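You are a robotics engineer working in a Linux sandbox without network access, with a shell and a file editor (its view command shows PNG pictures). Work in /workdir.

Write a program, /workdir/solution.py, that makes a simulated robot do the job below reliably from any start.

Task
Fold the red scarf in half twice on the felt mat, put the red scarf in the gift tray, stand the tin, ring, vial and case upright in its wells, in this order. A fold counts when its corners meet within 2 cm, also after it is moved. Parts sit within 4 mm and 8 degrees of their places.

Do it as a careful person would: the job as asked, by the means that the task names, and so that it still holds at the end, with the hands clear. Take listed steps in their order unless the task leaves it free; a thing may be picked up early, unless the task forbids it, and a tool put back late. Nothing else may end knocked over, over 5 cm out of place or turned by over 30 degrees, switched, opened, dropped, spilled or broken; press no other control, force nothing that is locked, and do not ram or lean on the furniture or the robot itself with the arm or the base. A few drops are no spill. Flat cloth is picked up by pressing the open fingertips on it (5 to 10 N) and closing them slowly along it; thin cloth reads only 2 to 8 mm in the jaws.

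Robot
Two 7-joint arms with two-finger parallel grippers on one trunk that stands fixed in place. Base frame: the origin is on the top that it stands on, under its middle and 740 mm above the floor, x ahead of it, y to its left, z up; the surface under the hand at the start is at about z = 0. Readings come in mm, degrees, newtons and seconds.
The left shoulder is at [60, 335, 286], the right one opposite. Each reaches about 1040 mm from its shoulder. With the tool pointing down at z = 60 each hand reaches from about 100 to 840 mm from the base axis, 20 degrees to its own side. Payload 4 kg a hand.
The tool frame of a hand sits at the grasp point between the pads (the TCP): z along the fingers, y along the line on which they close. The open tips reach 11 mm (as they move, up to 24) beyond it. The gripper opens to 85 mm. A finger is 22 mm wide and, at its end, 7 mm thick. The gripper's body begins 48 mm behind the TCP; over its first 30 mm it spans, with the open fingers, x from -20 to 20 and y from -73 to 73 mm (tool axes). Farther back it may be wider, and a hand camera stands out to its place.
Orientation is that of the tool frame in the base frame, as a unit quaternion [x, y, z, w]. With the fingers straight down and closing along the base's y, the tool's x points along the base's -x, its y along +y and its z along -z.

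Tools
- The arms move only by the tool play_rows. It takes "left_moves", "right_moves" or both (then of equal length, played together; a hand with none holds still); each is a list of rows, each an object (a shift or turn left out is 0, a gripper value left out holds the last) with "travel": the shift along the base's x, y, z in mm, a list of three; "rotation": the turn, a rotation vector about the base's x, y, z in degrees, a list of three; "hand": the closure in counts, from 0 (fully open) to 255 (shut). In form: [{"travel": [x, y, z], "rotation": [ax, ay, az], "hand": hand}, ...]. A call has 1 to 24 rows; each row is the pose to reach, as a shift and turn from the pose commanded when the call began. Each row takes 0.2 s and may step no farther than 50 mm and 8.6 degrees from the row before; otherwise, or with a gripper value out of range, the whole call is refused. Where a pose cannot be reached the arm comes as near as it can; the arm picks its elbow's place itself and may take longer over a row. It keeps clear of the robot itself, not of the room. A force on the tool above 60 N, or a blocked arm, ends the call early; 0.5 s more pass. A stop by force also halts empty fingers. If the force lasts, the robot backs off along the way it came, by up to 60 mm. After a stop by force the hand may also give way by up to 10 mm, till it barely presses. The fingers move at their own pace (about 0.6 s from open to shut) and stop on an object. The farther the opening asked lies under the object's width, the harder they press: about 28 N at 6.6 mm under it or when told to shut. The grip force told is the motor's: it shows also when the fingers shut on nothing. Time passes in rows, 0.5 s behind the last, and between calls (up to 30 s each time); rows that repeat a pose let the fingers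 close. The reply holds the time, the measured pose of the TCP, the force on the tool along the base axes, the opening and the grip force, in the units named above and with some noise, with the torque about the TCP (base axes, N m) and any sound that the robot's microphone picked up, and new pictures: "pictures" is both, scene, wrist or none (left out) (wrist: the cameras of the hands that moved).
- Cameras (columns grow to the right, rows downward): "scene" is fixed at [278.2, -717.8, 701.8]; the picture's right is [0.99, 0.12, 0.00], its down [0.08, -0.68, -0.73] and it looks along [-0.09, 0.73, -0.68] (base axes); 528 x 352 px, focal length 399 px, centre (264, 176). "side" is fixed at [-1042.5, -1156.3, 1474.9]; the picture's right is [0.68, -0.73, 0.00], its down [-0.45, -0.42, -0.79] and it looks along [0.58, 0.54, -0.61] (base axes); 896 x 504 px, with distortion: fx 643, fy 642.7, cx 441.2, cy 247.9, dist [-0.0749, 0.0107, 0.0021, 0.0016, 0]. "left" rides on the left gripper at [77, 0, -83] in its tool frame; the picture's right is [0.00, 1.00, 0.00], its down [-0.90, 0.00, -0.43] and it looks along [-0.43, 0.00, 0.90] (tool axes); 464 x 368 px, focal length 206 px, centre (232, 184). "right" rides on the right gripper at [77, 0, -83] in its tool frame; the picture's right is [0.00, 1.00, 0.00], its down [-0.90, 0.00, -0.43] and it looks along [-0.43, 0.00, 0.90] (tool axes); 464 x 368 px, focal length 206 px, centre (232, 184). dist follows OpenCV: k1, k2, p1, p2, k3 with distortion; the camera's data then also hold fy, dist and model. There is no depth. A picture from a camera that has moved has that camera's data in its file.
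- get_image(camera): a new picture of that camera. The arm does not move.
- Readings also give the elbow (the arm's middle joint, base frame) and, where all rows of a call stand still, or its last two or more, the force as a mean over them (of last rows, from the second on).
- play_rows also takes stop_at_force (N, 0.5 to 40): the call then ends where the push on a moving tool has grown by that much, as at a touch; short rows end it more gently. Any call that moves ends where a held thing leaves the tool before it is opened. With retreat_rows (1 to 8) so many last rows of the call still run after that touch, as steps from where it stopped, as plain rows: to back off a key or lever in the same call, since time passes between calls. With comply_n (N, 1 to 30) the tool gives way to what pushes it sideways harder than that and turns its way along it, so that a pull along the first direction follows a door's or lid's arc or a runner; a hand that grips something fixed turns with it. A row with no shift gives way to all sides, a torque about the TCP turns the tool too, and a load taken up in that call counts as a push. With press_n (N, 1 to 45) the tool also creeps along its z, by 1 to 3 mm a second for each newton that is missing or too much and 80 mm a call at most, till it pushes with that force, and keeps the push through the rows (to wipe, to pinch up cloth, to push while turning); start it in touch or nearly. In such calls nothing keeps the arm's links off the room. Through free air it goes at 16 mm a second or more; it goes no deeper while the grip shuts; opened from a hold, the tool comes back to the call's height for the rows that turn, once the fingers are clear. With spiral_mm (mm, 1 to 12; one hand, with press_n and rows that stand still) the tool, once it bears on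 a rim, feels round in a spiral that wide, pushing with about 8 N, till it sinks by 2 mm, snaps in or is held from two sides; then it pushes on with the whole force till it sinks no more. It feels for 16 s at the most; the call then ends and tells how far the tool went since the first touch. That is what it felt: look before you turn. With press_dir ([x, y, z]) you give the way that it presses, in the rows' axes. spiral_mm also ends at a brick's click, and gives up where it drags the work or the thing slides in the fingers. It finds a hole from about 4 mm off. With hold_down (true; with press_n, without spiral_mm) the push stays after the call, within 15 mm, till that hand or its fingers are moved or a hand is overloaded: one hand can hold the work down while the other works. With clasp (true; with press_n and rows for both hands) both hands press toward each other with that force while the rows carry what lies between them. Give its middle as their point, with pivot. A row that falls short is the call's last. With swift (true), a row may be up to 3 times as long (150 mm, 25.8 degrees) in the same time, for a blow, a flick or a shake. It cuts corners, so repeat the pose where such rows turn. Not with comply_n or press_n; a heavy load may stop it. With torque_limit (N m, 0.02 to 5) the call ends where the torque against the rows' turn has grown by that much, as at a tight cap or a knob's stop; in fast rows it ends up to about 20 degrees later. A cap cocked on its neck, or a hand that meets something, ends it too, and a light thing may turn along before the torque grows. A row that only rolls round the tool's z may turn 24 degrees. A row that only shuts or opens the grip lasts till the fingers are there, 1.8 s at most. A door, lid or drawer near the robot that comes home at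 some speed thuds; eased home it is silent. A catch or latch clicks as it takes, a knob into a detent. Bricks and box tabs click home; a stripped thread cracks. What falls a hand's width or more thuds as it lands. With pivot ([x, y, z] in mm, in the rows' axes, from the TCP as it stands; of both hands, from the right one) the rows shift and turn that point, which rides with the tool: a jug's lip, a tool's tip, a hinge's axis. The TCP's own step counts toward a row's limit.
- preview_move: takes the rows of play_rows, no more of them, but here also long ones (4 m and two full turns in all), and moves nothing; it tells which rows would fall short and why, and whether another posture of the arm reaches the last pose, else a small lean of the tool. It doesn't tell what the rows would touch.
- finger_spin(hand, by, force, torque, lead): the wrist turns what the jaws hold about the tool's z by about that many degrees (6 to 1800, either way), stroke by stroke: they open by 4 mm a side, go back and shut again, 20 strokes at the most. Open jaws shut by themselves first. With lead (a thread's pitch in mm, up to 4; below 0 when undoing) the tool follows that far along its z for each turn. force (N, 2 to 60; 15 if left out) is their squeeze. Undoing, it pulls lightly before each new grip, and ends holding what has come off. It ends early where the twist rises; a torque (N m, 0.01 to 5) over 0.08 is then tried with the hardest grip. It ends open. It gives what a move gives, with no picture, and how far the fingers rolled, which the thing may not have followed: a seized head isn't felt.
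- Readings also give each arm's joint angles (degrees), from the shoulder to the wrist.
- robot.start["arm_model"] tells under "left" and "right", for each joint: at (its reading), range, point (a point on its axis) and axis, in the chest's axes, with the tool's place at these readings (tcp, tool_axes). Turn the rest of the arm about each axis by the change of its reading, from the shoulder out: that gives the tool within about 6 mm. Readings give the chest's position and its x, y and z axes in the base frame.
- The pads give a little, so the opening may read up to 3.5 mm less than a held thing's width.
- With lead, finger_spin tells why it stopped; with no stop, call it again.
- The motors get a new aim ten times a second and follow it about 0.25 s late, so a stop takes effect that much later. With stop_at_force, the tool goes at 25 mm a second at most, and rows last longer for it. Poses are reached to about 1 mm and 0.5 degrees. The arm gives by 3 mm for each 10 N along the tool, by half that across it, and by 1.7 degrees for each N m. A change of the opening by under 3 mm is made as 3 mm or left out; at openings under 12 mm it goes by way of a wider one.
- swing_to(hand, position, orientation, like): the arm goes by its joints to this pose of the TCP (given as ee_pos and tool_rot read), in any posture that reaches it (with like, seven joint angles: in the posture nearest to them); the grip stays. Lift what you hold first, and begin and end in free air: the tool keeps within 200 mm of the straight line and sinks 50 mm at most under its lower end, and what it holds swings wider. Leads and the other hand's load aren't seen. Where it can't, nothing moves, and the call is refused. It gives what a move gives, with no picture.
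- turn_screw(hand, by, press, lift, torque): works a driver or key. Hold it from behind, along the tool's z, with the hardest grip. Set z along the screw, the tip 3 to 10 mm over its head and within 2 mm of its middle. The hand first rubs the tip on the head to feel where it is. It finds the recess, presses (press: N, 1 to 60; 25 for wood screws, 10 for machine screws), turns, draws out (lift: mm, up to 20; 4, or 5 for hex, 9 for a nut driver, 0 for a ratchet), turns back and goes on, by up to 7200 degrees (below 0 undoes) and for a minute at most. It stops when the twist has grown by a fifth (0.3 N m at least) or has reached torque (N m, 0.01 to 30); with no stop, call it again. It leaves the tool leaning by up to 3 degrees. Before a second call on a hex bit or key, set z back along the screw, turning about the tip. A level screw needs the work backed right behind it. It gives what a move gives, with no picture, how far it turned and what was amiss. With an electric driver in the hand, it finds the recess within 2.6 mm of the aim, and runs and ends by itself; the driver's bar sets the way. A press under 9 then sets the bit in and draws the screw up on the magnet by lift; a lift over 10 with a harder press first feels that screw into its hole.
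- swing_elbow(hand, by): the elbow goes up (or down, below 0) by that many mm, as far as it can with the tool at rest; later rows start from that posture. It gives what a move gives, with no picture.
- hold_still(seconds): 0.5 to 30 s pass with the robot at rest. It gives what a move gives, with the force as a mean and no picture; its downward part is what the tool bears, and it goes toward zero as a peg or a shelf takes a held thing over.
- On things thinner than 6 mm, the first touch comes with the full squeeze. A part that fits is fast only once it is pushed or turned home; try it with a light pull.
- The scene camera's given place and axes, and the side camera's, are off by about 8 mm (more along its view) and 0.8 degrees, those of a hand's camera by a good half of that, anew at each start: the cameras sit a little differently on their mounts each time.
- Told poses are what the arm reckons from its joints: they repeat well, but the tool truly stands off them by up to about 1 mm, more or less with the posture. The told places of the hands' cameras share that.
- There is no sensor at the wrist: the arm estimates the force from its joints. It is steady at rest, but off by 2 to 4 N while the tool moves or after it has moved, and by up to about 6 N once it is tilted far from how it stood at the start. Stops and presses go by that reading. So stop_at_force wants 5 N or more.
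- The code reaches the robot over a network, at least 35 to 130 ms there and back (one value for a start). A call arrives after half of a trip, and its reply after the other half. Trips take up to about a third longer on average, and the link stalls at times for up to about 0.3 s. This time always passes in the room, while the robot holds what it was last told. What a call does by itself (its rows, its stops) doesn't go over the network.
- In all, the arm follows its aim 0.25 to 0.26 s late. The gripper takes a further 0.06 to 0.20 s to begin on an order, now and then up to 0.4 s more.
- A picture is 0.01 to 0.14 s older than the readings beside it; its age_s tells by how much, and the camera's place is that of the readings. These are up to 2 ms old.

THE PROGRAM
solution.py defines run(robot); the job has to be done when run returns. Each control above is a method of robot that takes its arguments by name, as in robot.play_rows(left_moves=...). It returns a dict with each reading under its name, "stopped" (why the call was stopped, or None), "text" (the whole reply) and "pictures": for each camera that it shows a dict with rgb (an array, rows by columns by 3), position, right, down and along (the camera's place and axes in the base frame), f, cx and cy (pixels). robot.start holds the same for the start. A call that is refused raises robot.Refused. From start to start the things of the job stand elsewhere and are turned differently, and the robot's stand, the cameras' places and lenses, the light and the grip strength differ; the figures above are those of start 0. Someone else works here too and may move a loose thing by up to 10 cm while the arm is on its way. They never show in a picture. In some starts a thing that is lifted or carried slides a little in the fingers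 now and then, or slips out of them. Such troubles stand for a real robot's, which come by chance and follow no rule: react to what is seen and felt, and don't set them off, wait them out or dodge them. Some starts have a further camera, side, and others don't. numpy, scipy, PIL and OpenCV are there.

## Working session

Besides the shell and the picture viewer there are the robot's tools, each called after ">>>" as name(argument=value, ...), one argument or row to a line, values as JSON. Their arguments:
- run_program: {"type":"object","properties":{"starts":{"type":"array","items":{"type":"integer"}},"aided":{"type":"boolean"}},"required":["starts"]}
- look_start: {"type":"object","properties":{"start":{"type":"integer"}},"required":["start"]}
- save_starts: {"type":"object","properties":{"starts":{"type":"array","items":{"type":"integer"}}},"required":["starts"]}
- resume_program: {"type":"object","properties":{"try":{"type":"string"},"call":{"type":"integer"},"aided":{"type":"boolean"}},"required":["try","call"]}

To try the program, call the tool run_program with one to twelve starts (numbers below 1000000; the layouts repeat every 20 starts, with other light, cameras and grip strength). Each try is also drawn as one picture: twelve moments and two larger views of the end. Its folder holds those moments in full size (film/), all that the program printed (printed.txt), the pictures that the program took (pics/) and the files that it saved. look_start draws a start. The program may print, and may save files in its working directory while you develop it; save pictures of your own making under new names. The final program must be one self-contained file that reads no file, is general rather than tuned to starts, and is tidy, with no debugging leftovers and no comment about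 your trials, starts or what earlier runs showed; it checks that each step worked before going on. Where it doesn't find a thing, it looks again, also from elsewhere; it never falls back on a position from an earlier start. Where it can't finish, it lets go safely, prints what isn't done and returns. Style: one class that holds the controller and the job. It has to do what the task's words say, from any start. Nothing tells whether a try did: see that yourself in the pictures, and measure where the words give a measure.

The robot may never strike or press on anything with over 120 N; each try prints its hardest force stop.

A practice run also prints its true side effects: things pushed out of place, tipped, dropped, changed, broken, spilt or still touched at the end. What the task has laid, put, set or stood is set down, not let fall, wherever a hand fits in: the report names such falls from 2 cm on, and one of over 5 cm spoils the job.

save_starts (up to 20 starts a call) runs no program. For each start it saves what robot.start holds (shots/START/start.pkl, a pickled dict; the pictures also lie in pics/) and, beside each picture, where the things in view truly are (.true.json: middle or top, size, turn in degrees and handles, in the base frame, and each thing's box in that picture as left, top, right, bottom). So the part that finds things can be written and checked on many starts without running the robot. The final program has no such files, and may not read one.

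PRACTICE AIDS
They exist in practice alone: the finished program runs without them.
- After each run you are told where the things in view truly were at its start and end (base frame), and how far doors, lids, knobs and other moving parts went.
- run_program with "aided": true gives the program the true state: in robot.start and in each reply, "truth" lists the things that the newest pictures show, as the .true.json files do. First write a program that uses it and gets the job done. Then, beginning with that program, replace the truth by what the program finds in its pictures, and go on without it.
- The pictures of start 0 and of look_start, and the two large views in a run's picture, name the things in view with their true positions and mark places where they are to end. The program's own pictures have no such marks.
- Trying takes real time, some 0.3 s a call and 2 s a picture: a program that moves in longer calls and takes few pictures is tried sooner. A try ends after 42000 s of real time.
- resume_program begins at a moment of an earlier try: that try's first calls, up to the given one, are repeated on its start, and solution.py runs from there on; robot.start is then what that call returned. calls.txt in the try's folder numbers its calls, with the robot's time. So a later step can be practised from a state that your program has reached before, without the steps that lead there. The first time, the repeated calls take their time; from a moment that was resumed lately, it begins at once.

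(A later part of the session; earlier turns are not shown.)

>>> run_program(
  starts=[1020,1021,1022,1023,1024,1025,1026,1027,1028,1029,1030,1031],
)

```text
start 1020: the program ran to its end; ended at 359 s after 193 calls; force stops 0; side effects: none; picture: runs/219_start1020/film.png
truly, at the start (base frame, mm): red scarf middle [400.0, 353.0, 3.0], its own corners [[220.0, 533.0, 3.0], [220.0, 173.0, 3.0], [580.0, 173.0, 3.0], [580.0, 533.0, 3.0]], 100% lying open; felt mat top [460.0, 373.0, 3.0], turned 90.0 degrees; gift tray top [292.0, -37.0, 4.0], turned 90.0 degrees; hair pin tin middle [81.0, -224.0, 13.0], turned -163.0 degrees; wooden scarf ring middle [187.0, -309.0, 13.0], turned 4.0 degrees; glitter vial middle [101.0, -143.0, 21.0], turned -26.0 degrees; brooch case middle [392.0, -306.0, 15.0], turned -133.0 degrees; small wicker basket middle [504.0, -78.0, 20.0], turned -91.0 degrees; gift tray middle [292.0, -77.0, 15.0], turned -90.0 degrees; bare hair stick middle [232.0, -446.0, 22.0], turned -90.0 degrees; bare hair stick middle [232.0, -484.0, 22.0], turned -90.0 degrees
truly, at the end (base frame, mm): red scarf middle [290.0, -40.0, 9.0], its own corners [[357.0, -132.0, 19.0], [375.0, -118.0, 4.0], [367.0, -128.0, 4.0], [360.0, -129.0, 10.0]], 20% lying open; felt mat top [460.0, 373.0, 3.0], turned 90.0 degrees; gift tray top [298.0, -40.0, 4.0], turned 89.0 degrees; hair pin tin middle [369.0, -188.0, 21.0], turned 105.0 degrees; wooden scarf ring middle [311.0, -188.0, 21.0], turned -13.0 degrees; glitter vial middle [267.0, -186.0, 29.0], turned -117.0 degrees; brooch case middle [218.0, -186.0, 23.0], turned 179.0 degrees; gift tray middle [297.0, -80.0, 15.0], turned -91.0 degrees; small wicker basket middle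 [504.0, -78.0, 20.0], turned -91.0 degrees; bare hair stick middle [232.0, -446.0, 22.0], turned -90.0 degrees; bare hair stick middle [232.0, -484.0, 22.0], turned -90.0 degrees; stick rest middle [210.0, -485.0, 11.0], turned -90.0 degrees; folded teal t-shirt middle [345.0, 768.0, 31.0], turned -89.0 degrees; bare hair stick middle [232.0, -522.0, 22.0], turned -90.0 degrees; folded teal t-shirt middle [355.0, 772.0, 10.0], turned -91.0 degrees
The scarf lies folded in the tray and the four parts stand in their wells.

start 1021: the program ran to its end; ended at 322 s after 178 calls; force stops 0; side effects: none; picture: runs/219_start1021/film.png
truly, at the start (base frame, mm): red scarf middle [400.0, 353.0, 3.0], its own corners [[220.0, 533.0, 3.0], [220.0, 173.0, 3.0], [580.0, 173.0, 3.0], [580.0, 533.0, 3.0]], 100% lying open; felt mat top [460.0, 373.0, 3.0], turned 90.0 degrees; gift tray top [292.0, -38.0, 4.0], turned 90.0 degrees; hair pin tin middle [217.0, -318.0, 13.0], turned 50.0 degrees; wooden scarf ring middle [302.0, -302.0, 13.0], turned -33.0 degrees; glitter vial middle [503.0, -315.0, 21.0], turned 84.0 degrees; brooch case middle [396.0, -309.0, 15.0], turned -169.0 degrees; small wicker basket middle [566.0, -109.0, 20.0], turned -74.0 degrees; gift tray middle [292.0, -78.0, 15.0], turned -90.0 degrees; bare hair stick middle [232.0, -447.0, 22.0], turned -90.0 degrees; bare hair stick middle [232.0, -485.0, 22.0], turned -90.0 degrees; stick rest middle [210.0, -485.0, 11.0], turned -90.0 degrees; bare hair stick middle [232.0, -523.0, 22.0], turned -90.0 degrees; hair stick pattern card middle [619.0, -645.0, 133.0], turned -90.0 degrees
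truly, at the end (base frame, mm): red scarf middle [293.0, -32.0, 8.0], its own corners [[378.0, -118.0, 7.0], [376.0, -111.0, 6.0], [373.0, -116.0, 6.0], [373.0, -114.0, 6.0]], 21% lying open; felt mat top [460.0, 373.0, 3.0], turned 90.0 degrees; gift tray top [291.0, -37.0, 4.0], turned 90.0 degrees; hair pin tin middle [366.0, -184.0, 21.0], turned 50.0 degrees; wooden scarf ring middle [307.0, -183.0, 21.0], turned -93.0 degrees; glitter vial middle [264.0, -183.0, 29.0], turned -6.0 degrees; brooch case middle [213.0, -184.0, 23.0], turned 90.0 degrees; gift tray middle [291.0, -77.0, 15.0], turned -90.0 degrees; bare hair stick middle [232.0, -447.0, 22.0], turned -90.0 degrees; small wicker basket middle [566.0, -109.0, 20.0], turned -74.0 degrees; bare hair stick middle [232.0, -485.0, 22.0], turned -90.0 degrees; stick rest middle [210.0, -485.0, 11.0], turned -90.0 degrees; folded teal t-shirt middle [345.0, 768.0, 31.0], turned -89.0 degrees; bare hair stick middle [232.0, -523.0, 22.0], turned -90.0 degrees; folded teal t-shirt middle [355.0, 772.0, 10.0], turned -91.0 degrees
The scarf lies folded in the tray and the four parts stand in their wells.

start 1022: the program ran to its end; ended at 346 s after 188 calls; force stops 0; side effects: none; picture: runs/219_start1022/film.png
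truly, at the start (base frame, mm): red scarf middle [400.0, 153.0, 3.0], its own corners [[220.0, 333.0, 3.0], [220.0, -27.0, 3.0], [580.0, -27.0, 3.0], [580.0, 333.0, 3.0]], 100% lying open; felt mat top [460.0, 173.0, 3.0], turned 90.0 degrees; gift tray top [292.0, -238.0, 4.0], turned 90.0 degrees; hair pin tin middle [545.0, -533.0, 13.0], turned -57.0 degrees; wooden scarf ring middle [162.0, -542.0, 13.0], turned -142.0 degrees; glitter vial middle [369.0, -502.0, 21.0], turned 82.0 degrees; brooch case middle [301.0, -531.0, 15.0], turned -171.0 degrees; bare hair stick middle [232.0, -647.0, 22.0], turned -90.0 degrees; bare hair stick middle [232.0, -685.0, 22.0], turned -90.0 degrees; bare hair stick middle [232.0, -723.0, 22.0], turned -90.0 degrees; hair stick pattern card middle [619.0, -845.0, 133.0], turned -90.0 degrees; stick rest middle [210.0, -685.0, 11.0], turned -90.0 degrees; small wicker basket middle [531.0, -291.0, 20.0], turned -88.0 degrees; pearl bead middle [260.0, -830.0, 11.0], turned -90.0 degrees; gift tray middle [292.0, -278.0, 15.0], turned -90.0 degrees; pearl bead middle [210.0, -830.0, 11.0], turned -90.0 degrees
truly, at the end (base frame, mm): red scarf middle [287.0, -236.0, 9.0], its own corners [[365.0, -324.0, 6.0], [367.0, -317.0, 5.0], [364.0, -323.0, 5.0], [362.0, -322.0, 6.0]], 20% lying open; felt mat top [460.0, 173.0, 3.0], turned 90.0 degrees; gift tray top [292.0, -239.0, 4.0], turned 90.0 degrees; hair pin tin middle [367.0, -386.0, 21.0], turned -147.0 degrees; wooden scarf ring middle [308.0, -386.0, 21.0], turned -51.0 degrees; glitter vial middle [264.0, -384.0, 29.0], turned -11.0 degrees; brooch case middle [215.0, -386.0, 23.0], turned -90.0 degrees; gift tray middle [292.0, -279.0, 15.0], turned -90.0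 degrees; small wicker basket middle [531.0, -291.0, 20.0], turned -88.0 degrees; bare hair stick middle [232.0, -647.0, 22.0], turned -90.0 degrees; bare hair stick middle [232.0, -685.0, 22.0], turned -90.0 degrees; stick rest middle [210.0, -685.0, 11.0], turned -90.0 degrees; folded teal t-shirt middle [345.0, 568.0, 31.0], turned -89.0 degrees; bare hair stick middle [232.0, -723.0, 22.0], turned -90.0 degrees; folded teal t-shirt middle [355.0, 572.0, 10.0], turned -91.0 degrees
The scarf lies folded in the tray and the four parts stand in their wells.

start 1023: the program ran to its end; ended at 348 s after 190 calls; force stops 0; side effects: none; picture: runs/219_start1023/film.png
truly, at the start (base frame, mm): red scarf middle [400.0, 353.0, 3.0], its own corners [[220.0, 533.0, 3.0], [220.0, 173.0, 3.0], [580.0, 173.0, 3.0], [580.0, 533.0, 3.0]], 100% lying open; felt mat top [460.0, 373.0, 3.0], turned 90.0 degrees; gift tray top [292.0, -37.0, 4.0], turned 90.0 degrees; hair pin tin middle [21.0, -241.0, 13.0], turned 1.0 degrees; wooden scarf ring middle [322.0, -288.0, 13.0], turned 91.0 degrees; glitter vial middle [374.0, -270.0, 21.0], turned -58.0 degrees; brooch case middle [108.0, -138.0, 15.0], turned 102.0 degrees; small wicker basket middle [523.0, -125.0, 20.0], turned -90.0 degrees; gift tray middle [292.0, -77.0, 15.0], turned -90.0 degrees; bare hair stick middle [232.0, -446.0, 22.0], turned -90.0 degrees
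truly, at the end (base frame, mm): red scarf middle [289.0, -33.0, 9.0], its own corners [[366.0, -118.0, 16.0], [372.0, -113.0, 4.0], [367.0, -122.0, 4.0], [367.0, -111.0, 14.0]], 21% lying open; felt mat top [460.0, 373.0, 3.0], turned 90.0 degrees; gift tray top [293.0, -39.0, 4.0], turned 90.0 degrees; hair pin tin middle [368.0, -184.0, 21.0], turned -90.0 degrees; wooden scarf ring middle [310.0, -185.0, 21.0], turned 1.0 degrees; glitter vial middle [267.0, -185.0, 29.0], turned -147.0 degrees; brooch case middle [217.0, -185.0, 23.0], turned 1.0 degrees; gift tray middle [293.0, -79.0, 15.0], turned -90.0 degrees; small wicker basket middle [523.0, -125.0, 20.0], turned -90.0 degrees; bare hair stick middle [232.0, -446.0, 22.0], turned -90.0 degrees; bare hair stick middle [232.0, -484.0, 22.0], turned -90.0 degrees; stick rest middle [210.0, -485.0, 11.0], turned -90.0 degrees; folded teal t-shirt middle [345.0, 768.0, 31.0], turned -89.0 degrees; bare hair stick middle [232.0, -522.0, 22.0], turned -90.0 degrees; folded teal t-shirt middle [355.0, 772.0, 10.0], turned -91.0 degrees
The scarf lies folded in the tray and the four parts stand in their wells.

start 1024: the program ran to its end; ended at 373 s after 188 calls; force stops 0; side effects: none; picture: runs/219_start1024/film.png
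truly, at the start (base frame, mm): red scarf middle [400.0, 53.0, 3.0], its own corners [[220.0, 233.0, 3.0], [220.0, -127.0, 3.0], [580.0, -127.0, 3.0], [580.0, 233.0, 3.0]], 100% lying open; felt mat top [460.0, 73.0, 3.0], turned 90.0 degrees; gift tray top [292.0, -337.0, 4.0], turned 90.0 degrees; hair pin tin middle [566.0, -609.0, 13.0], turned 148.0 degrees; wooden scarf ring middle [144.0, -638.0, 13.0], turned 179.0 degrees; glitter vial middle [202.0, -559.0, 21.0], turned -104.0 degrees; brooch case middle [487.0, -625.0, 15.0], turned 161.0 degrees; bare hair stick middle [232.0, -746.0, 22.0], turned -90.0 degrees; bare hair stick middle [232.0, -784.0, 22.0], turned -90.0 degrees; stick rest middle [210.0, -785.0, 11.0], turned -90.0 degrees; bare hair stick middle [232.0, -822.0, 22.0], turned -90.0 degrees; pearl bead middle [210.0, -930.0, 11.0], turned -90.0 degrees; spacer bead middle [160.0, -930.0, 8.0], turned -90.0 degrees; pearl bead middle [260.0, -930.0, 11.0], turned -90.0 degrees; gift tray middle [292.0, -377.0, 15.0], turned -90.0 degrees; small wicker basket middle [498.0, -390.0, 20.0], turned -91.0 degrees
truly, at the end (base frame, mm): red scarf middle [289.0, -328.0, 8.0], its own corners [[373.0, -411.0, 7.0], [372.0, -407.0, 6.0], [372.0, -411.0, 6.0], [365.0, -412.0, 5.0]], 21% lying open; felt mat top [460.0, 73.0, 3.0], turned 90.0 degrees; gift tray top [293.0, -337.0, 4.0], turned 90.0 degrees; hair pin tin middle [366.0, -485.0, 21.0], turned 85.0 degrees; wooden scarf ring middle [308.0, -485.0, 21.0], turned -100.0 degrees; glitter vial middle [266.0, -485.0, 29.0], turned 166.0 degrees; brooch case middle [216.0, -483.0, 23.0], turned 90.0 degrees; gift tray middle [293.0, -377.0, 15.0], turned -90.0 degrees; small wicker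 basket middle [498.0, -390.0, 20.0], turned -91.0 degrees; bare hair stick middle [232.0, -746.0, 22.0], turned -90.0 degrees; folded teal t-shirt middle [345.0, 468.0, 31.0], turned -89.0 degrees; bare hair stick middle [232.0, -784.0, 22.0], turned -90.0 degrees; folded teal t-shirt middle [355.0, 472.0, 10.0], turned -91.0 degrees; stick rest middle [210.0, -785.0, 11.0], turned -90.0 degrees; bare hair stick middle [232.0, -822.0, 22.0], turned -90.0 degrees
The scarf lies folded in the tray and the four parts stand in their wells.

start 1025: the program ran to its end; ended at 353 s after 185 calls; force stops 0; side effects: none; picture: runs/219_start1025/film.png
truly, at the start (base frame, mm): red scarf middle [400.0, 353.0, 3.0], its own corners [[220.0, 533.0, 3.0], [220.0, 173.0, 3.0], [580.0, 173.0, 3.0], [580.0, 533.0, 3.0]], 100% lying open; felt mat top [460.0, 373.0, 3.0], turned 90.0 degrees; gift tray top [292.0, -37.0, 4.0], turned 90.0 degrees; hair pin tin middle [571.0, -369.0, 13.0], turned -5.0 degrees; wooden scarf ring middle [125.0, -100.0, 13.0], turned -146.0 degrees; glitter vial middle [258.0, -361.0, 21.0], turned -35.0 degrees; brooch case middle [419.0, -350.0, 15.0], turned 14.0 degrees; small wicker basket middle [527.0, -110.0, 20.0], turned -92.0 degrees; gift tray middle [292.0, -77.0, 15.0], turned -90.0 degrees; bare hair stick middle [232.0, -446.0, 22.0], turned -90.0 degrees; bare hair stick middle [232.0, -484.0, 22.0], turned -90.0 degrees; stick rest middle [210.0, -485.0, 11.0], turned -90.0 degrees; bare hair stick middle [232.0, -522.0, 22.0], turned -90.0 degrees; hair stick pattern card middle [619.0, -645.0, 133.0], turned -90.0 degrees
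truly, at the end (base frame, mm): red scarf middle [293.0, -36.0, 8.0], its own corners [[369.0, -128.0, 6.0], [372.0, -121.0, 4.0], [365.0, -129.0, 5.0], [364.0, -127.0, 5.0]], 21% lying open; felt mat top [460.0, 373.0, 3.0], turned 90.0 degrees; gift tray top [296.0, -39.0, 4.0], turned 88.0 degrees; hair pin tin middle [367.0, -189.0, 21.0], turned -101.0 degrees; wooden scarf ring middle [309.0, -187.0, 21.0], turned 122.0 degrees; glitter vial middle [264.0, -184.0, 29.0], turned 11.0 degrees; brooch case middle [216.0, -184.0, 23.0], turned -92.0 degrees; gift tray middle [295.0, -79.0, 15.0], turned -92.0 degrees; small wicker basket middle [527.0, -110.0, 20.0], turned -92.0 degrees; bare hair stick middle [232.0, -446.0, 22.0], turned -90.0 degrees; bare hair stick middle [232.0, -484.0, 22.0], turned -90.0 degrees; stick rest middle [210.0, -485.0, 11.0], turned -90.0 degrees; folded teal t-shirt middle [345.0, 768.0, 31.0], turned -89.0 degrees; bare hair stick middle [232.0, -522.0, 22.0], turned -90.0 degrees; folded teal t-shirt middle [355.0, 772.0, 10.0], turned -91.0 degrees
The scarf lies folded in the tray and the four parts stand in their wells.

start 1026: the program ran to its end; ended at 347 s after 183 calls; force stops 0; side effects: none; picture: runs/219_start1026/film.png
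truly, at the start (base frame, mm): red scarf middle [400.0, -47.0, 3.0], its own corners [[220.0, 133.0, 3.0], [220.0, -227.0, 3.0], [580.0, -227.0, 3.0], [580.0, 133.0, 3.0]], 100% lying open; felt mat top [460.0, -27.0, 3.0], turned 90.0 degrees; gift tray top [292.0, -438.0, 4.0], turned 90.0 degrees; hair pin tin middle [269.0, -767.0, 13.0], turned 86.0 degrees; wooden scarf ring middle [412.0, -722.0, 13.0], turned 141.0 degrees; glitter vial middle [91.0, -730.0, 21.0], turned -140.0 degrees; brooch case middle [123.0, -661.0, 15.0], turned 90.0 degrees; bare hair stick middle [232.0, -847.0, 22.0], turned -90.0 degrees; bare hair stick middle [232.0, -885.0, 22.0], turned -90.0 degrees; stick rest middle [210.0, -885.0, 11.0], turned -90.0 degrees; bare hair stick middle [232.0, -923.0, 22.0], turned -90.0 degrees; spacer bead middle [160.0, -1030.0, 8.0], turned -90.0 degrees; pearl bead middle [210.0, -1030.0, 11.0], turned -90.0 degrees; pearl bead middle [260.0, -1030.0, 11.0], turned -90.0 degrees; folded teal t-shirt middle [345.0, 368.0, 31.0], turned -89.0 degrees
truly, at the end (base frame, mm): red scarf middle [292.0, -434.0, 9.0], its own corners [[383.0, -512.0, 9.0], [371.0, -513.0, 4.0], [368.0, -523.0, 5.0], [377.0, -513.0, 8.0]], 21% lying open; felt mat top [460.0, -27.0, 3.0], turned 90.0 degrees; gift tray top [294.0, -439.0, 4.0], turned 88.0 degrees; hair pin tin middle [364.0, -587.0, 21.0], turned -6.0 degrees; wooden scarf ring middle [306.0, -587.0, 21.0], turned 49.0 degrees; glitter vial middle [262.0, -585.0, 29.0], turned -50.0 degrees; brooch case middle [212.0, -584.0, 23.0], turned 179.0 degrees; gift tray middle [293.0, -479.0, 15.0], turned -92.0 degrees; small wicker basket middle [496.0, -487.0, 20.0], turned -90.0 degrees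; folded teal t-shirt middle [345.0, 368.0, 31.0], turned -89.0 degrees; bare hair stick middle [232.0, -847.0, 22.0], turned -90.0 degrees; folded teal t-shirt middle [355.0, 372.0, 10.0], turned -91.0 degrees; bare hair stick middle [232.0, -885.0, 22.0], turned -90.0 degrees; stick rest middle [210.0, -885.0, 11.0], turned -90.0 degrees; bare hair stick middle [232.0, -923.0, 22.0], turned -90.0 degrees
The scarf lies folded in the tray and the four parts stand in their wells.

start 1027: the program ran to its end; ended at 342 s after 183 calls; force stops 0; side effects: none; picture: runs/219_start1027/film.png
truly, at the start (base frame, mm): red scarf middle [400.0, 353.0, 3.0], its own corners [[220.0, 533.0, 3.0], [220.0, 173.0, 3.0], [580.0, 173.0, 3.0], [580.0, 533.0, 3.0]], 100% lying open; felt mat top [460.0, 373.0, 3.0], turned 90.0 degrees; gift tray top [292.0, -37.0, 4.0], turned 90.0 degrees; hair pin tin middle [210.0, -329.0, 13.0], turned -32.0 degrees; wooden scarf ring middle [321.0, -326.0, 13.0], turned -25.0 degrees; glitter vial middle [134.0, -225.0, 21.0], turned 160.0 degrees; brooch case middle [548.0, -322.0, 15.0], turned -35.0 degrees; small wicker basket middle [529.0, -102.0, 20.0], turned -93.0 degrees; gift tray middle [292.0, -77.0, 15.0], turned -90.0 degrees; bare hair stick middle [232.0, -446.0, 22.0], turned -90.0 degrees; bare hair stick middle [232.0, -484.0, 22.0], turned -90.0 degrees; stick rest middle [210.0, -485.0, 11.0], turned -90.0 degrees; bare hair stick middle [232.0, -522.0, 22.0], turned -90.0 degrees; hair stick pattern card middle [619.0, -645.0, 133.0], turned -90.0 degrees
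truly, at the end (base frame, mm): red scarf middle [291.0, -34.0, 8.0], its own corners [[372.0, -118.0, 7.0], [372.0, -116.0, 4.0], [371.0, -122.0, 5.0], [366.0, -120.0, 6.0]], 21% lying open; felt mat top [460.0, 373.0, 3.0], turned 90.0 degrees; gift tray top [294.0, -38.0, 4.0], turned 90.0 degrees; hair pin tin middle [368.0, -184.0, 21.0], turned -62.0 degrees; wooden scarf ring middle [311.0, -184.0, 21.0], turned -114.0 degrees; glitter vial middle [267.0, -184.0, 29.0], turned 101.0 degrees; brooch case middle [215.0, -184.0, 23.0], turned -90.0 degrees; gift tray middle [293.0, -78.0, 15.0], turned -90.0 degrees; small wicker basket middle [529.0, -102.0, 20.0], turned -93.0 degrees; bare hair stick middle [232.0, -446.0, 22.0], turned -90.0 degrees; bare hair stick middle [232.0, -484.0, 22.0], turned -90.0 degrees; stick rest middle [210.0, -485.0, 11.0], turned -90.0 degrees; folded teal t-shirt middle [345.0, 768.0, 31.0], turned -89.0 degrees; bare hair stick middle [232.0, -522.0, 22.0], turned -90.0 degrees; folded teal t-shirt middle [355.0, 772.0, 10.0], turned -91.0 degrees
The scarf lies folded in the tray and the four parts stand in their wells.

start 1028: the program ran to its end; ended at 331 s after 187 calls; force stops 0; side effects: none; picture: runs/219_start1028/film.png
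truly, at the start (base frame, mm): red scarf middle [400.0, 353.0, 3.0], its own corners [[220.0, 533.0, 3.0], [220.0, 173.0, 3.0], [580.0, 173.0, 3.0], [580.0, 533.0, 3.0]], 100% lying open; felt mat top [460.0, 373.0, 3.0], turned 90.0 degrees; gift tray top [292.0, -38.0, 4.0], turned 90.0 degrees; hair pin tin middle [267.0, -333.0, 13.0], turned -120.0 degrees; wooden scarf ring middle [85.0, -215.0, 13.0], turned -64.0 degrees; glitter vial middle [418.0, -371.0, 21.0], turned 118.0 degrees; brooch case middle [506.0, -316.0, 15.0], turned 105.0 degrees; small wicker basket middle [502.0, -87.0, 20.0], turned -92.0 degrees; gift tray middle [292.0, -78.0, 15.0], turned -90.0 degrees; bare hair stick middle [232.0, -447.0, 22.0], turned -90.0 degrees
truly, at the end (base frame, mm): red scarf middle [295.0, -33.0, 9.0], its own corners [[382.0, -120.0, 4.0], [365.0, -117.0, 4.0], [366.0, -123.0, 5.0], [383.0, -113.0, 4.0]], 21% lying open; felt mat top [460.0, 373.0, 3.0], turned 90.0 degrees; gift tray top [292.0, -37.0, 4.0], turned 90.0 degrees; hair pin tin middle [366.0, -183.0, 21.0], turned -135.0 degrees; wooden scarf ring middle [308.0, -185.0, 21.0], turned -154.0 degrees; glitter vial middle [263.0, -183.0, 29.0], turned 29.0 degrees; brooch case middle [215.0, -183.0, 23.0], turned 0.0 degrees; gift tray middle [292.0, -77.0, 15.0], turned -90.0 degrees; small wicker basket middle [502.0, -87.0, 20.0], turned -92.0 degrees; bare hair stick middle [232.0, -447.0, 22.0], turned -90.0 degrees; bare hair stick middle [232.0, -485.0, 22.0], turned -90.0 degrees; stick rest middle [210.0, -485.0, 11.0], turned -90.0 degrees; folded teal t-shirt middle [345.0, 768.0, 31.0], turned -89.0 degrees; bare hair stick middle [232.0, -523.0, 22.0], turned -90.0 degrees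; folded teal t-shirt middle [355.0, 772.0, 10.0], turned -91.0 degrees
The scarf lies folded in the tray and the four parts stand in their wells.

start 1029: the program ran to its end; ended at 115 s after 54 calls; force stops 0; side effects: none; picture: runs/219_start1029/film.png
truly, at the start (base frame, mm): red scarf middle [350.0, -97.0, 3.0], its own corners [[170.0, 83.0, 3.0], [170.0, -277.0, 3.0], [530.0, -277.0, 3.0], [530.0, 83.0, 3.0]], 100% lying open; felt mat top [410.0, -77.0, 3.0], turned 90.0 degrees; gift tray top [242.0, -488.0, 4.0], turned 90.0 degrees; hair pin tin middle [11.0, -748.0, 13.0], turned 102.0 degrees; wooden scarf ring middle [230.0, -786.0, 13.0], turned 176.0 degrees; glitter vial middle [86.0, -677.0, 21.0], turned -39.0 degrees; brooch case middle [464.0, -746.0, 15.0], turned -91.0 degrees; small wicker basket middle [462.0, -536.0, 20.0], turned -96.0 degrees; gift tray middle [242.0, -528.0, 15.0], turned -90.0 degrees
truly, at the end (base frame, mm): red scarf middle [420.0, -7.0, 9.0], its own corners [[520.0, 135.0, 9.0], [494.0, -162.0, 3.0], [495.0, -167.0, 3.0], [513.0, 78.0, 3.0]], 37% lying open; felt mat top [410.0, -77.0, 3.0], turned 90.0 degrees; gift tray top [242.0, -488.0, 4.0], turned 90.0 degrees; hair pin tin middle [11.0, -748.0, 13.0], turned 102.0 degrees; wooden scarf ring middle [230.0, -786.0, 13.0], turned 176.0 degrees; glitter vial middle [86.0, -677.0, 21.0], turned -39.0 degrees; brooch case middle [464.0, -746.0, 15.0], turned -91.0 degrees; small wicker basket middle [462.0, -536.0, 20.0], turned -96.0 degrees; gift tray middle [242.0, -528.0, 15.0], turned -90.0 degrees; folded teal t-shirt middle [295.0, 318.0, 31.0], turned -89.0 degrees; folded teal t-shirt middle [305.0, 322.0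, 10.0], turned -91.0 degrees; wicker basket middle [595.0, 392.0, 45.0], turned -90.0 degrees; teal t-shirt middle [598.0, 402.0, 40.0], its own corners (two of the hem, then the upper outer ends) [[519.0, 397.0, 9.0], [591.0, 406.0, 9.0], [647.0, 303.0, 9.0], [543.0, 479.0, 9.0]], the middle of its top edge [682.0, 379.0, 13.0], 20% lying open
Stopped: the hands cannot carry the scarf on. Not done: second fold, scarf in the tray, tin, ring, vial, case.

start 1030: the program ran to its end; ended at 339 s after 186 calls; force stops 0; side effects: none; picture: runs/219_start1030/film.png
truly, at the start (base frame, mm): red scarf middle [400.0, 353.0, 3.0], its own corners [[220.0, 533.0, 3.0], [220.0, 173.0, 3.0], [580.0, 173.0, 3.0], [580.0, 533.0, 3.0]], 100% lying open; felt mat top [460.0, 373.0, 3.0], turned 90.0 degrees; gift tray top [292.0, -38.0, 4.0], turned 90.0 degrees; hair pin tin middle [593.0, -301.0, 13.0], turned 20.0 degrees; wooden scarf ring middle [355.0, -286.0, 13.0], turned 100.0 degrees; glitter vial middle [115.0, -228.0, 21.0], turned -153.0 degrees; brooch case middle [450.0, -291.0, 15.0], turned 18.0 degrees; small wicker basket middle [512.0, -85.0, 20.0], turned -89.0 degrees; gift tray middle [292.0, -78.0, 15.0], turned -90.0 degrees; bare hair stick middle [232.0, -447.0, 22.0], turned -90.0 degrees
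truly, at the end (base frame, mm): red scarf middle [285.0, -36.0, 8.0], its own corners [[362.0, -123.0, 5.0], [364.0, -119.0, 4.0], [360.0, -127.0, 5.0], [357.0, -125.0, 5.0]], 20% lying open; felt mat top [460.0, 373.0, 3.0], turned 90.0 degrees; gift tray top [292.0, -37.0, 4.0], turned 90.0 degrees; hair pin tin middle [365.0, -184.0, 21.0], turned -71.0 degrees; wooden scarf ring middle [308.0, -184.0, 21.0], turned 11.0 degrees; glitter vial middle [264.0, -184.0, 29.0], turned 132.0 degrees; brooch case middle [214.0, -183.0, 23.0], turned -89.0 degrees; gift tray middle [291.0, -77.0, 15.0], turned -90.0 degrees; small wicker basket middle [512.0, -85.0, 20.0], turned -89.0 degrees; bare hair stick middle [232.0, -447.0, 22.0], turned -90.0 degrees; bare hair stick middle [232.0, -485.0, 22.0], turned -90.0 degrees; stick rest middle [210.0, -485.0, 11.0], turned -90.0 degrees; folded teal t-shirt middle [345.0, 768.0, 31.0], turned -89.0 degrees; bare hair stick middle [232.0, -523.0, 22.0], turned -90.0 degrees; folded teal t-shirt middle [355.0, 772.0, 10.0], turned -91.0 degrees
The scarf lies folded in the tray and the four parts stand in their wells.

start 1031: the program ran to its end; ended at 324 s after 184 calls; force stops 0; side effects: none; picture: runs/219_start1031/film.png
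truly, at the start (base frame, mm): red scarf middle [400.0, 53.0, 3.0], its own corners [[220.0, 233.0, 3.0], [220.0, -127.0, 3.0], [580.0, -127.0, 3.0], [580.0, 233.0, 3.0]], 100% lying open; felt mat top [460.0, 73.0, 3.0], turned 90.0 degrees; gift tray top [292.0, -338.0, 4.0], turned 90.0 degrees; hair pin tin middle [388.0, -616.0, 13.0], turned -72.0 degrees; wooden scarf ring middle [167.0, -580.0, 13.0], turned 93.0 degrees; glitter vial middle [100.0, -637.0, 21.0], turned 35.0 degrees; brooch case middle [512.0, -626.0, 15.0], turned 39.0 degrees; bare hair stick middle [232.0, -823.0, 22.0], turned -90.0 degrees; bare hair stick middle [232.0, -785.0, 22.0], turned -90.0 degrees; bare hair stick middle [232.0, -747.0, 22.0], turned -90.0 degrees; stick rest middle [210.0, -785.0, 11.0], turned -90.0 degrees; spacer bead middle [160.0, -930.0, 8.0], turned -90.0 degrees; pearl bead middle [210.0, -930.0, 11.0], turned -90.0 degrees; pearl bead middle [260.0, -930.0, 11.0], turned -90.0 degrees; bead tray middle [210.0, -1030.0, 5.0], turned -90.0 degrees; small wicker basket middle [522.0, -392.0, 20.0], turned -99.0 degrees
truly, at the end (base frame, mm): red scarf middle [289.0, -328.0, 10.0], its own corners [[382.0, -398.0, 21.0], [372.0, -408.0, 5.0], [365.0, -418.0, 4.0], [374.0, -399.0, 20.0]], 20% lying open; felt mat top [460.0, 73.0, 3.0], turned 90.0 degrees; gift tray top [292.0, -339.0, 4.0], turned 90.0 degrees; hair pin tin middle [367.0, -486.0, 21.0], turned -162.0 degrees; wooden scarf ring middle [310.0, -487.0, 21.0], turned 10.0 degrees; glitter vial middle [265.0, -487.0, 29.0], turned 125.0 degrees; brooch case middle [215.0, -487.0, 23.0], turned 90.0 degrees; gift tray middle [292.0, -379.0, 15.0], turned -90.0 degrees; small wicker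 basket middle [522.0, -392.0, 20.0], turned -99.0 degrees; bare hair stick middle [232.0, -747.0, 22.0], turned -90.0 degrees; folded teal t-shirt middle [345.0, 468.0, 31.0], turned -89.0 degrees; bare hair stick middle [232.0, -785.0, 22.0], turned -90.0 degrees; folded teal t-shirt middle [355.0, 472.0, 10.0], turned -91.0 degrees; stick rest middle [210.0, -785.0, 11.0], turned -90.0 degrees; bare hair stick middle [232.0, -823.0, 22.0], turned -90.0 degrees
The scarf lies folded in the tray and the four parts stand in their wells.
```

```bash
cd /workdir; cp solution.py dev/final_219.py; cp dev/core.py dev/core_219.py; ls runs/219_start1029 runs/219_start1029/pics; tail -22 runs/219_start1029/calls.txt | cut -c1-400
```

```text
runs/219_start1029:
calls.txt
film
film.png
pics
printed.txt
solution.py

runs/219_start1029/pics:
000_left.json
000_left.png
000_right.json
000_right.png
000_scene.json
000_scene.png
000_side.json
000_side.png
008_left.json
008_left.png
009_right.json
009_right.png
013_left.json
013_left.png
015_left.json
015_left.png
018_left.json
018_left.png
021_left.json
021_left.png
025_right.json
025_right.png
027_right.json
027_right.png
030_right.json
030_right.png
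033_right.json
033_right.png
043_left.json
043_left.png
044_right.json
044_right.png
059_right.json
059_right.png
33 74.4 s play_rows
34 75.2 s play_rows
35 76.2 s play_rows
36 77.3 s play_rows
37 79.0 s play_rows
38 80.2 s play_rows
39 84.5 s play_rows
40 86.8 s play_rows
41 90.6 s play_rows
42 91.6 s play_rows
43 92.6 s play_rows
44 95.8 s play_rows
45 96.5 s play_rows
46 99.3 s play_rows
47 103.6 s play_rows
48 104.6 s play_rows
49 105.6 s play_rows
50 106.5 s play_rows
51 111.5 s play_rows
52 112.7 s play_rows
53 114.1 s play_rows
54 114.9 s play_rows
```

View /workdir/runs/219_start1029/film.png

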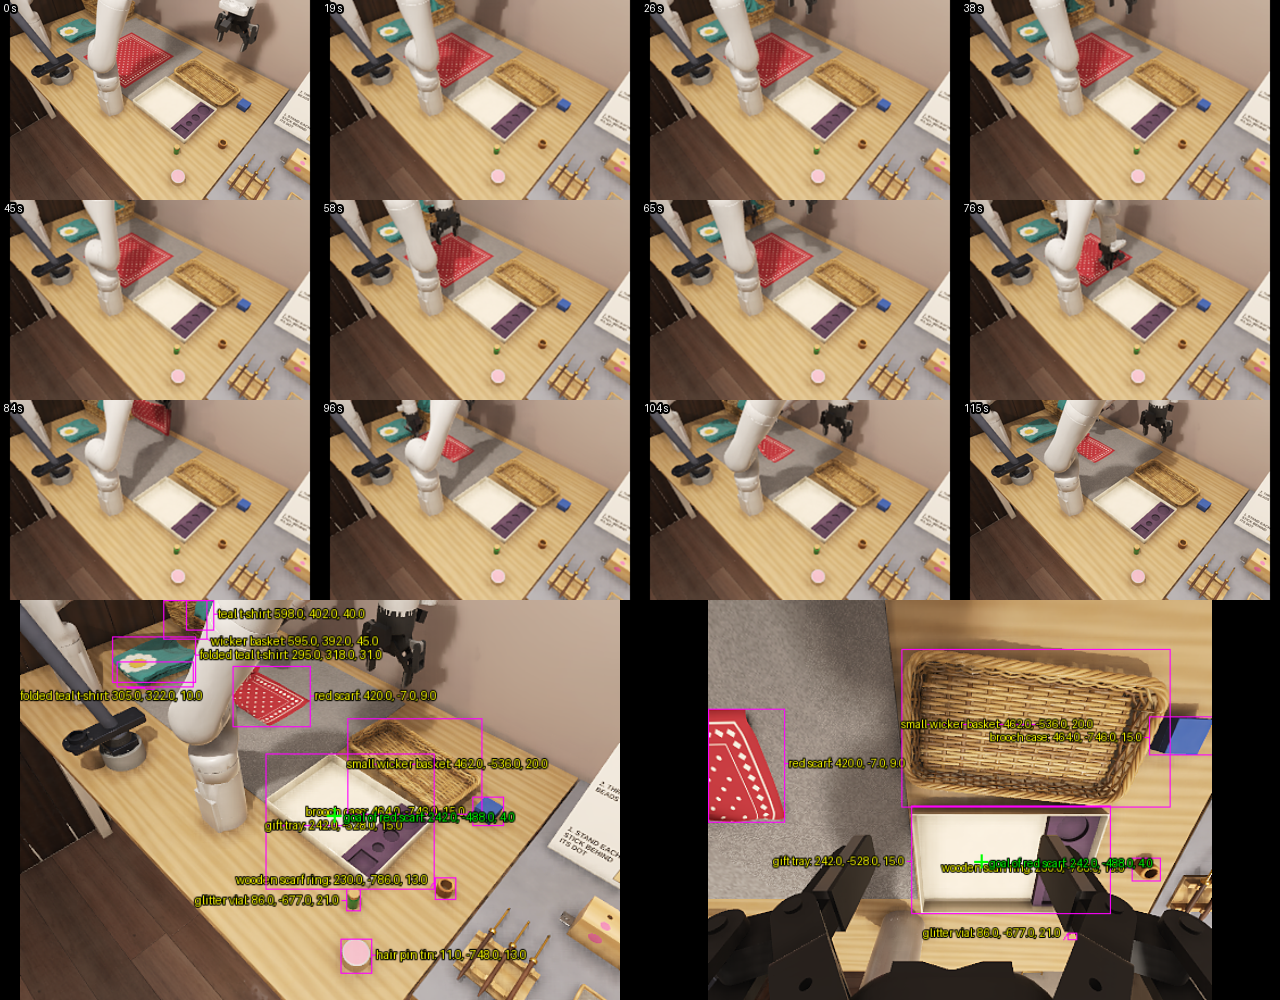

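```bash
cd /workdir; ls runs/219_start1020/pics | grep png | tr '\n' ' '; echo; ls runs/219_start1031/pics | grep png | tr '\n' ' '; cat sheet.py; cat dev/endcrop.py; cat dev/baycrop.py; cat pairs.py
```

```text
000_left.png 000_right.png 000_scene.png 000_side.png 008_left.png 009_right.png 012_left.png 015_left.png 017_left.png 020_left.png 024_right.png 026_right.png 029_right.png 031_right.png 042_left.png 043_right.png 057_right.png 065_right.png 068_right.png 071_right.png 081_right.png 091_right.png 103_right.png 112_right.png 115_right.png 118_right.png 120_right.png 122_right.png 128_right.png 134_right.png 142_right.png 144_right.png 147_right.png 149_right.png 155_right.png 159_right.png 167_right.png 169_right.png 173_right.png 175_right.png 177_right.png 179_right.png 181_right.png 187_right.png 190_right.png 199_right.png 201_right.png 204_right.png 207_right.png 212_right.png 216_right.png 224_right.png 226_right.png 
000_left.png 000_right.png 000_scene.png 000_side.png 009_left.png 011_right.png 014_left.png 017_left.png 020_left.png 022_left.png 026_right.png 029_right.png 031_right.png 034_right.png 044_left.png 046_right.png 060_right.png 067_right.png 077_right.png 087_right.png 100_right.png 109_right.png 111_right.png 114_right.png 117_right.png 119_right.png 124_right.png 129_right.png 137_right.png 139_right.png 143_right.png 145_right.png 150_right.png 155_right.png 163_right.png 165_right.png 168_right.png 170_right.png 173_right.png 175_right.png 180_right.png 183_right.png 191_right.png 193_right.png 197_right.png 199_right.png 204_right.png 209_right.png 216_right.png 218_right.png import sys
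from PIL import Image, ImageDraw
# usage: sheet.py out cols scale files...
import os
out,cols,sc=sys.argv[1],int(sys.argv[2]),float(sys.argv[3]); fs=[f for f in sys.argv[4:] if os.path.exists(f)]
ims=[Image.open(f).convert('RGB') for f in fs]
ims=[i.resize((int(i.width*sc),int(i.height*sc)),Image.LANCZOS) for i in ims]
w=max(i.width for i in ims);h=max(i.height for i in ims)
W=Image.new('RGB',(w*cols,h*((len(ims)+cols-1)//cols)))
for k,(i,f) in enumerate(zip(ims,fs)):
    ImageDraw.Draw(i).text((3,3),f[5:],fill=(255,255,0))
    W.paste(i,(w*(k%cols),h*(k//cols)))
W.save(out)
import sys,glob,pickle,numpy as np,cv2
sys.path.insert(0,'/workdir/dev')
from core import *
from PIL import Image,ImageDraw
def load(f):
    p=pickle.load(open(f,'rb')); p['rgb']=np.asarray(Image.open(f[:-4]+'.png').convert('RGB'))
    v=Job.develop(p); v['tones']-=p['cast'] if p['cast'] is not None else 0
    return p,Job.mounted(v,p['mount'])
def rect(f,z=8,half=50,px=3,mark=True):
    p,v=load(f); C=np.array(p['truth']['red scarf']['own_corners']); m=C[:,:2].mean(0)+[20,20]
    g=np.arange(-half,half,1/px); X,Y=np.meshgrid(-g,-g,indexing='ij')
    P=Job.project(v,np.dstack([X+m[0],Y+m[1],np.full(X.shape,z)])).astype(np.float32)
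    im=Image.fromarray(cv2.remap(p['rgb'],P[...,0],P[...,1],cv2.INTER_CUBIC)); d=ImageDraw.Draw(im)
    if mark:
      for k,c in enumerate(C):
        q=Job.ground(v,Job.project(v,c[None]),z)[0]-m; u,w=(half-q[1])*px,(half-q[0])*px
        d.ellipse([u-2,w-2,u+2,w+2],fill=['cyan','lime','yellow','blue'][k])
    d.text((2,2),f.split('/')[1][:3]+'_'+f.split('start')[1][:3]+' z'+str(np.round(C[:,2]).astype(int).tolist())+' %d'%max(np.linalg.norm(a-b) for a in C for b in C),fill='black')
    return im
if __name__=='__main__':
    fs=[sorted(glob.glob(d+'/v*'+sys.argv[2]+'_right.pkl'))[int(sys.argv[3])] for r in sys.argv[1].split(',') for d in sorted(glob.glob(f'runs/{r}_start*')) if glob.glob(d+'/v*'+sys.argv[2]+'_right.pkl')]
    ims=[rect(f) for f in fs]; W=Image.new('RGB',(300*4,300*((len(ims)+3)//4)))
    for k,i in enumerate(ims): W.paste(i,(300*(k%4),300*(k//4)))
    W.save('t1.png')
import sys; sys.path.insert(0,'/workdir/dev')
from endcrop import *
def bay(f,z=8,half=115,px=1.45):
    p,v=load(f); C=np.array(p['truth']['red scarf']['own_corners']); I=p['insert']; m=I[:2]+Job.turned([0,BAY],I[5])
    g=np.arange(-half,half,1/px); X,Y=np.meshgrid(-g,-g,indexing='ij')
    P=Job.project(v,np.dstack([X+m[0],Y+m[1],np.full(X.shape,z)])).astype(np.float32)
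    im=Image.fromarray(cv2.remap(p['rgb'],P[...,0],P[...,1],cv2.INTER_CUBIC)); d=ImageDraw.Draw(im)
    for k,c in enumerate(C):
        q=Job.ground(v,Job.project(v,c[None]),z)[0]-m; u,w=(half-q[1])*px,(half-q[0])*px
        d.ellipse([u-2,w-2,u+2,w+2],fill=['cyan','lime','yellow','blue'][k])
    for x,y in ((-40,-62),(-40,66)):
        u,w=(half-y)*px,(half-x)*px; d.line([u-4,w,u+4,w],fill='black'); d.line([u,w-4,u,w+4],fill='black')
    d.text((2,2),f.split('/')[1][:3]+'_'+f.split('start')[1][:3]+' z'+str(np.round(C[:,2]).astype(int).tolist())+' %d'%max(np.linalg.norm(a-b) for a in C for b in C),fill='black')
    return im
if __name__=='__main__':
    fs=[sorted(glob.glob(d+'/v*'+sys.argv[2]+'_right.pkl'))[int(sys.argv[3])] for r in sys.argv[1].split(',') for d in sorted(glob.glob(f'runs/{r}_start*')) if glob.glob(d+'/v*'+sys.argv[2]+'_right.pkl')]
    ims=[bay(f) for f in fs]; W=Image.new('RGB',(334*4,334*((len(ims)+3)//4)))
    for k,i in enumerate(ims): W.paste(i,(334*(k%4),334*(k//4)))
    W.save('t1.png')
"""C1-C2 | C0-C3 | C3-C2 by stage"""
import sys,glob,re,json,numpy as np
A={}
for f in sorted(glob.glob(f'runs/{sys.argv[1]}_start*/log.txt'),key=lambda f:int(re.findall(r'start(\d+)',f)[0])):
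    st=int(re.findall(r'start(\d+)',f)[0]); row=[[],[],[]]; ex=''; mx=''
    for l in open(f):
        if not l.startswith('R '): continue
        w=l.split()
        if w[1]=='var': ex+=f' s{float(w[2]):.0f}'
        if w[1]=='ridge' and float(w[3])<=2.3: ex+=' '+w[2][0]+'!'
        if w[1]=='lay1': ex+=' '+w[4]+w[5]
        if w[1]=='FAIL': mx+=' FAIL '+l[20:].strip()
        m=re.search(r'(\[\[.*?\]\]) z (\S+) max (\d+)',l)
        if m:
            C=np.array(json.loads(m.group(1))); D=[C[1]-C[2],C[0]-C[3],C[3]-C[2]]
            for r,d in zip(row,D): r.append(f'{d[0]},{d[1]}')
            A.setdefault((st%int((sys.argv[2:]or[1])[0]),w[1]),[]).append(np.ravel(D))
            z=json.loads(m.group(2))
            mx+=(f' a{w[2]}:' if w[1]=='ahead' else ' ')+f'{m.group(3)}'+(f'(z{int(np.argmax(z))}={max(z)})' if max(z)>9 else '')
    print(st,ex,'|',' | '.join(' '.join(r) for r in row),'|',mx)
for k,v in sorted(A.items(),key=lambda kv:kv[0][0]): print(k,np.median(v,0).round(1).tolist())
```

```bash
cd /workdir; a=runs/219_start1020/pics; b=runs/219_start1031/pics; python3 sheet.py t1.png 4 0.8 $a/071_right.png $a/081_right.png $a/091_right.png $a/103_right.png $a/112_right.png $a/115_right.png $a/224_right.png $a/226_right.png $b/067_right.png $b/077_right.png $b/087_right.png $b/100_right.png $b/109_right.png $b/111_right.png $b/216_right.png $b/218_right.png
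```

```text
(no output)
```

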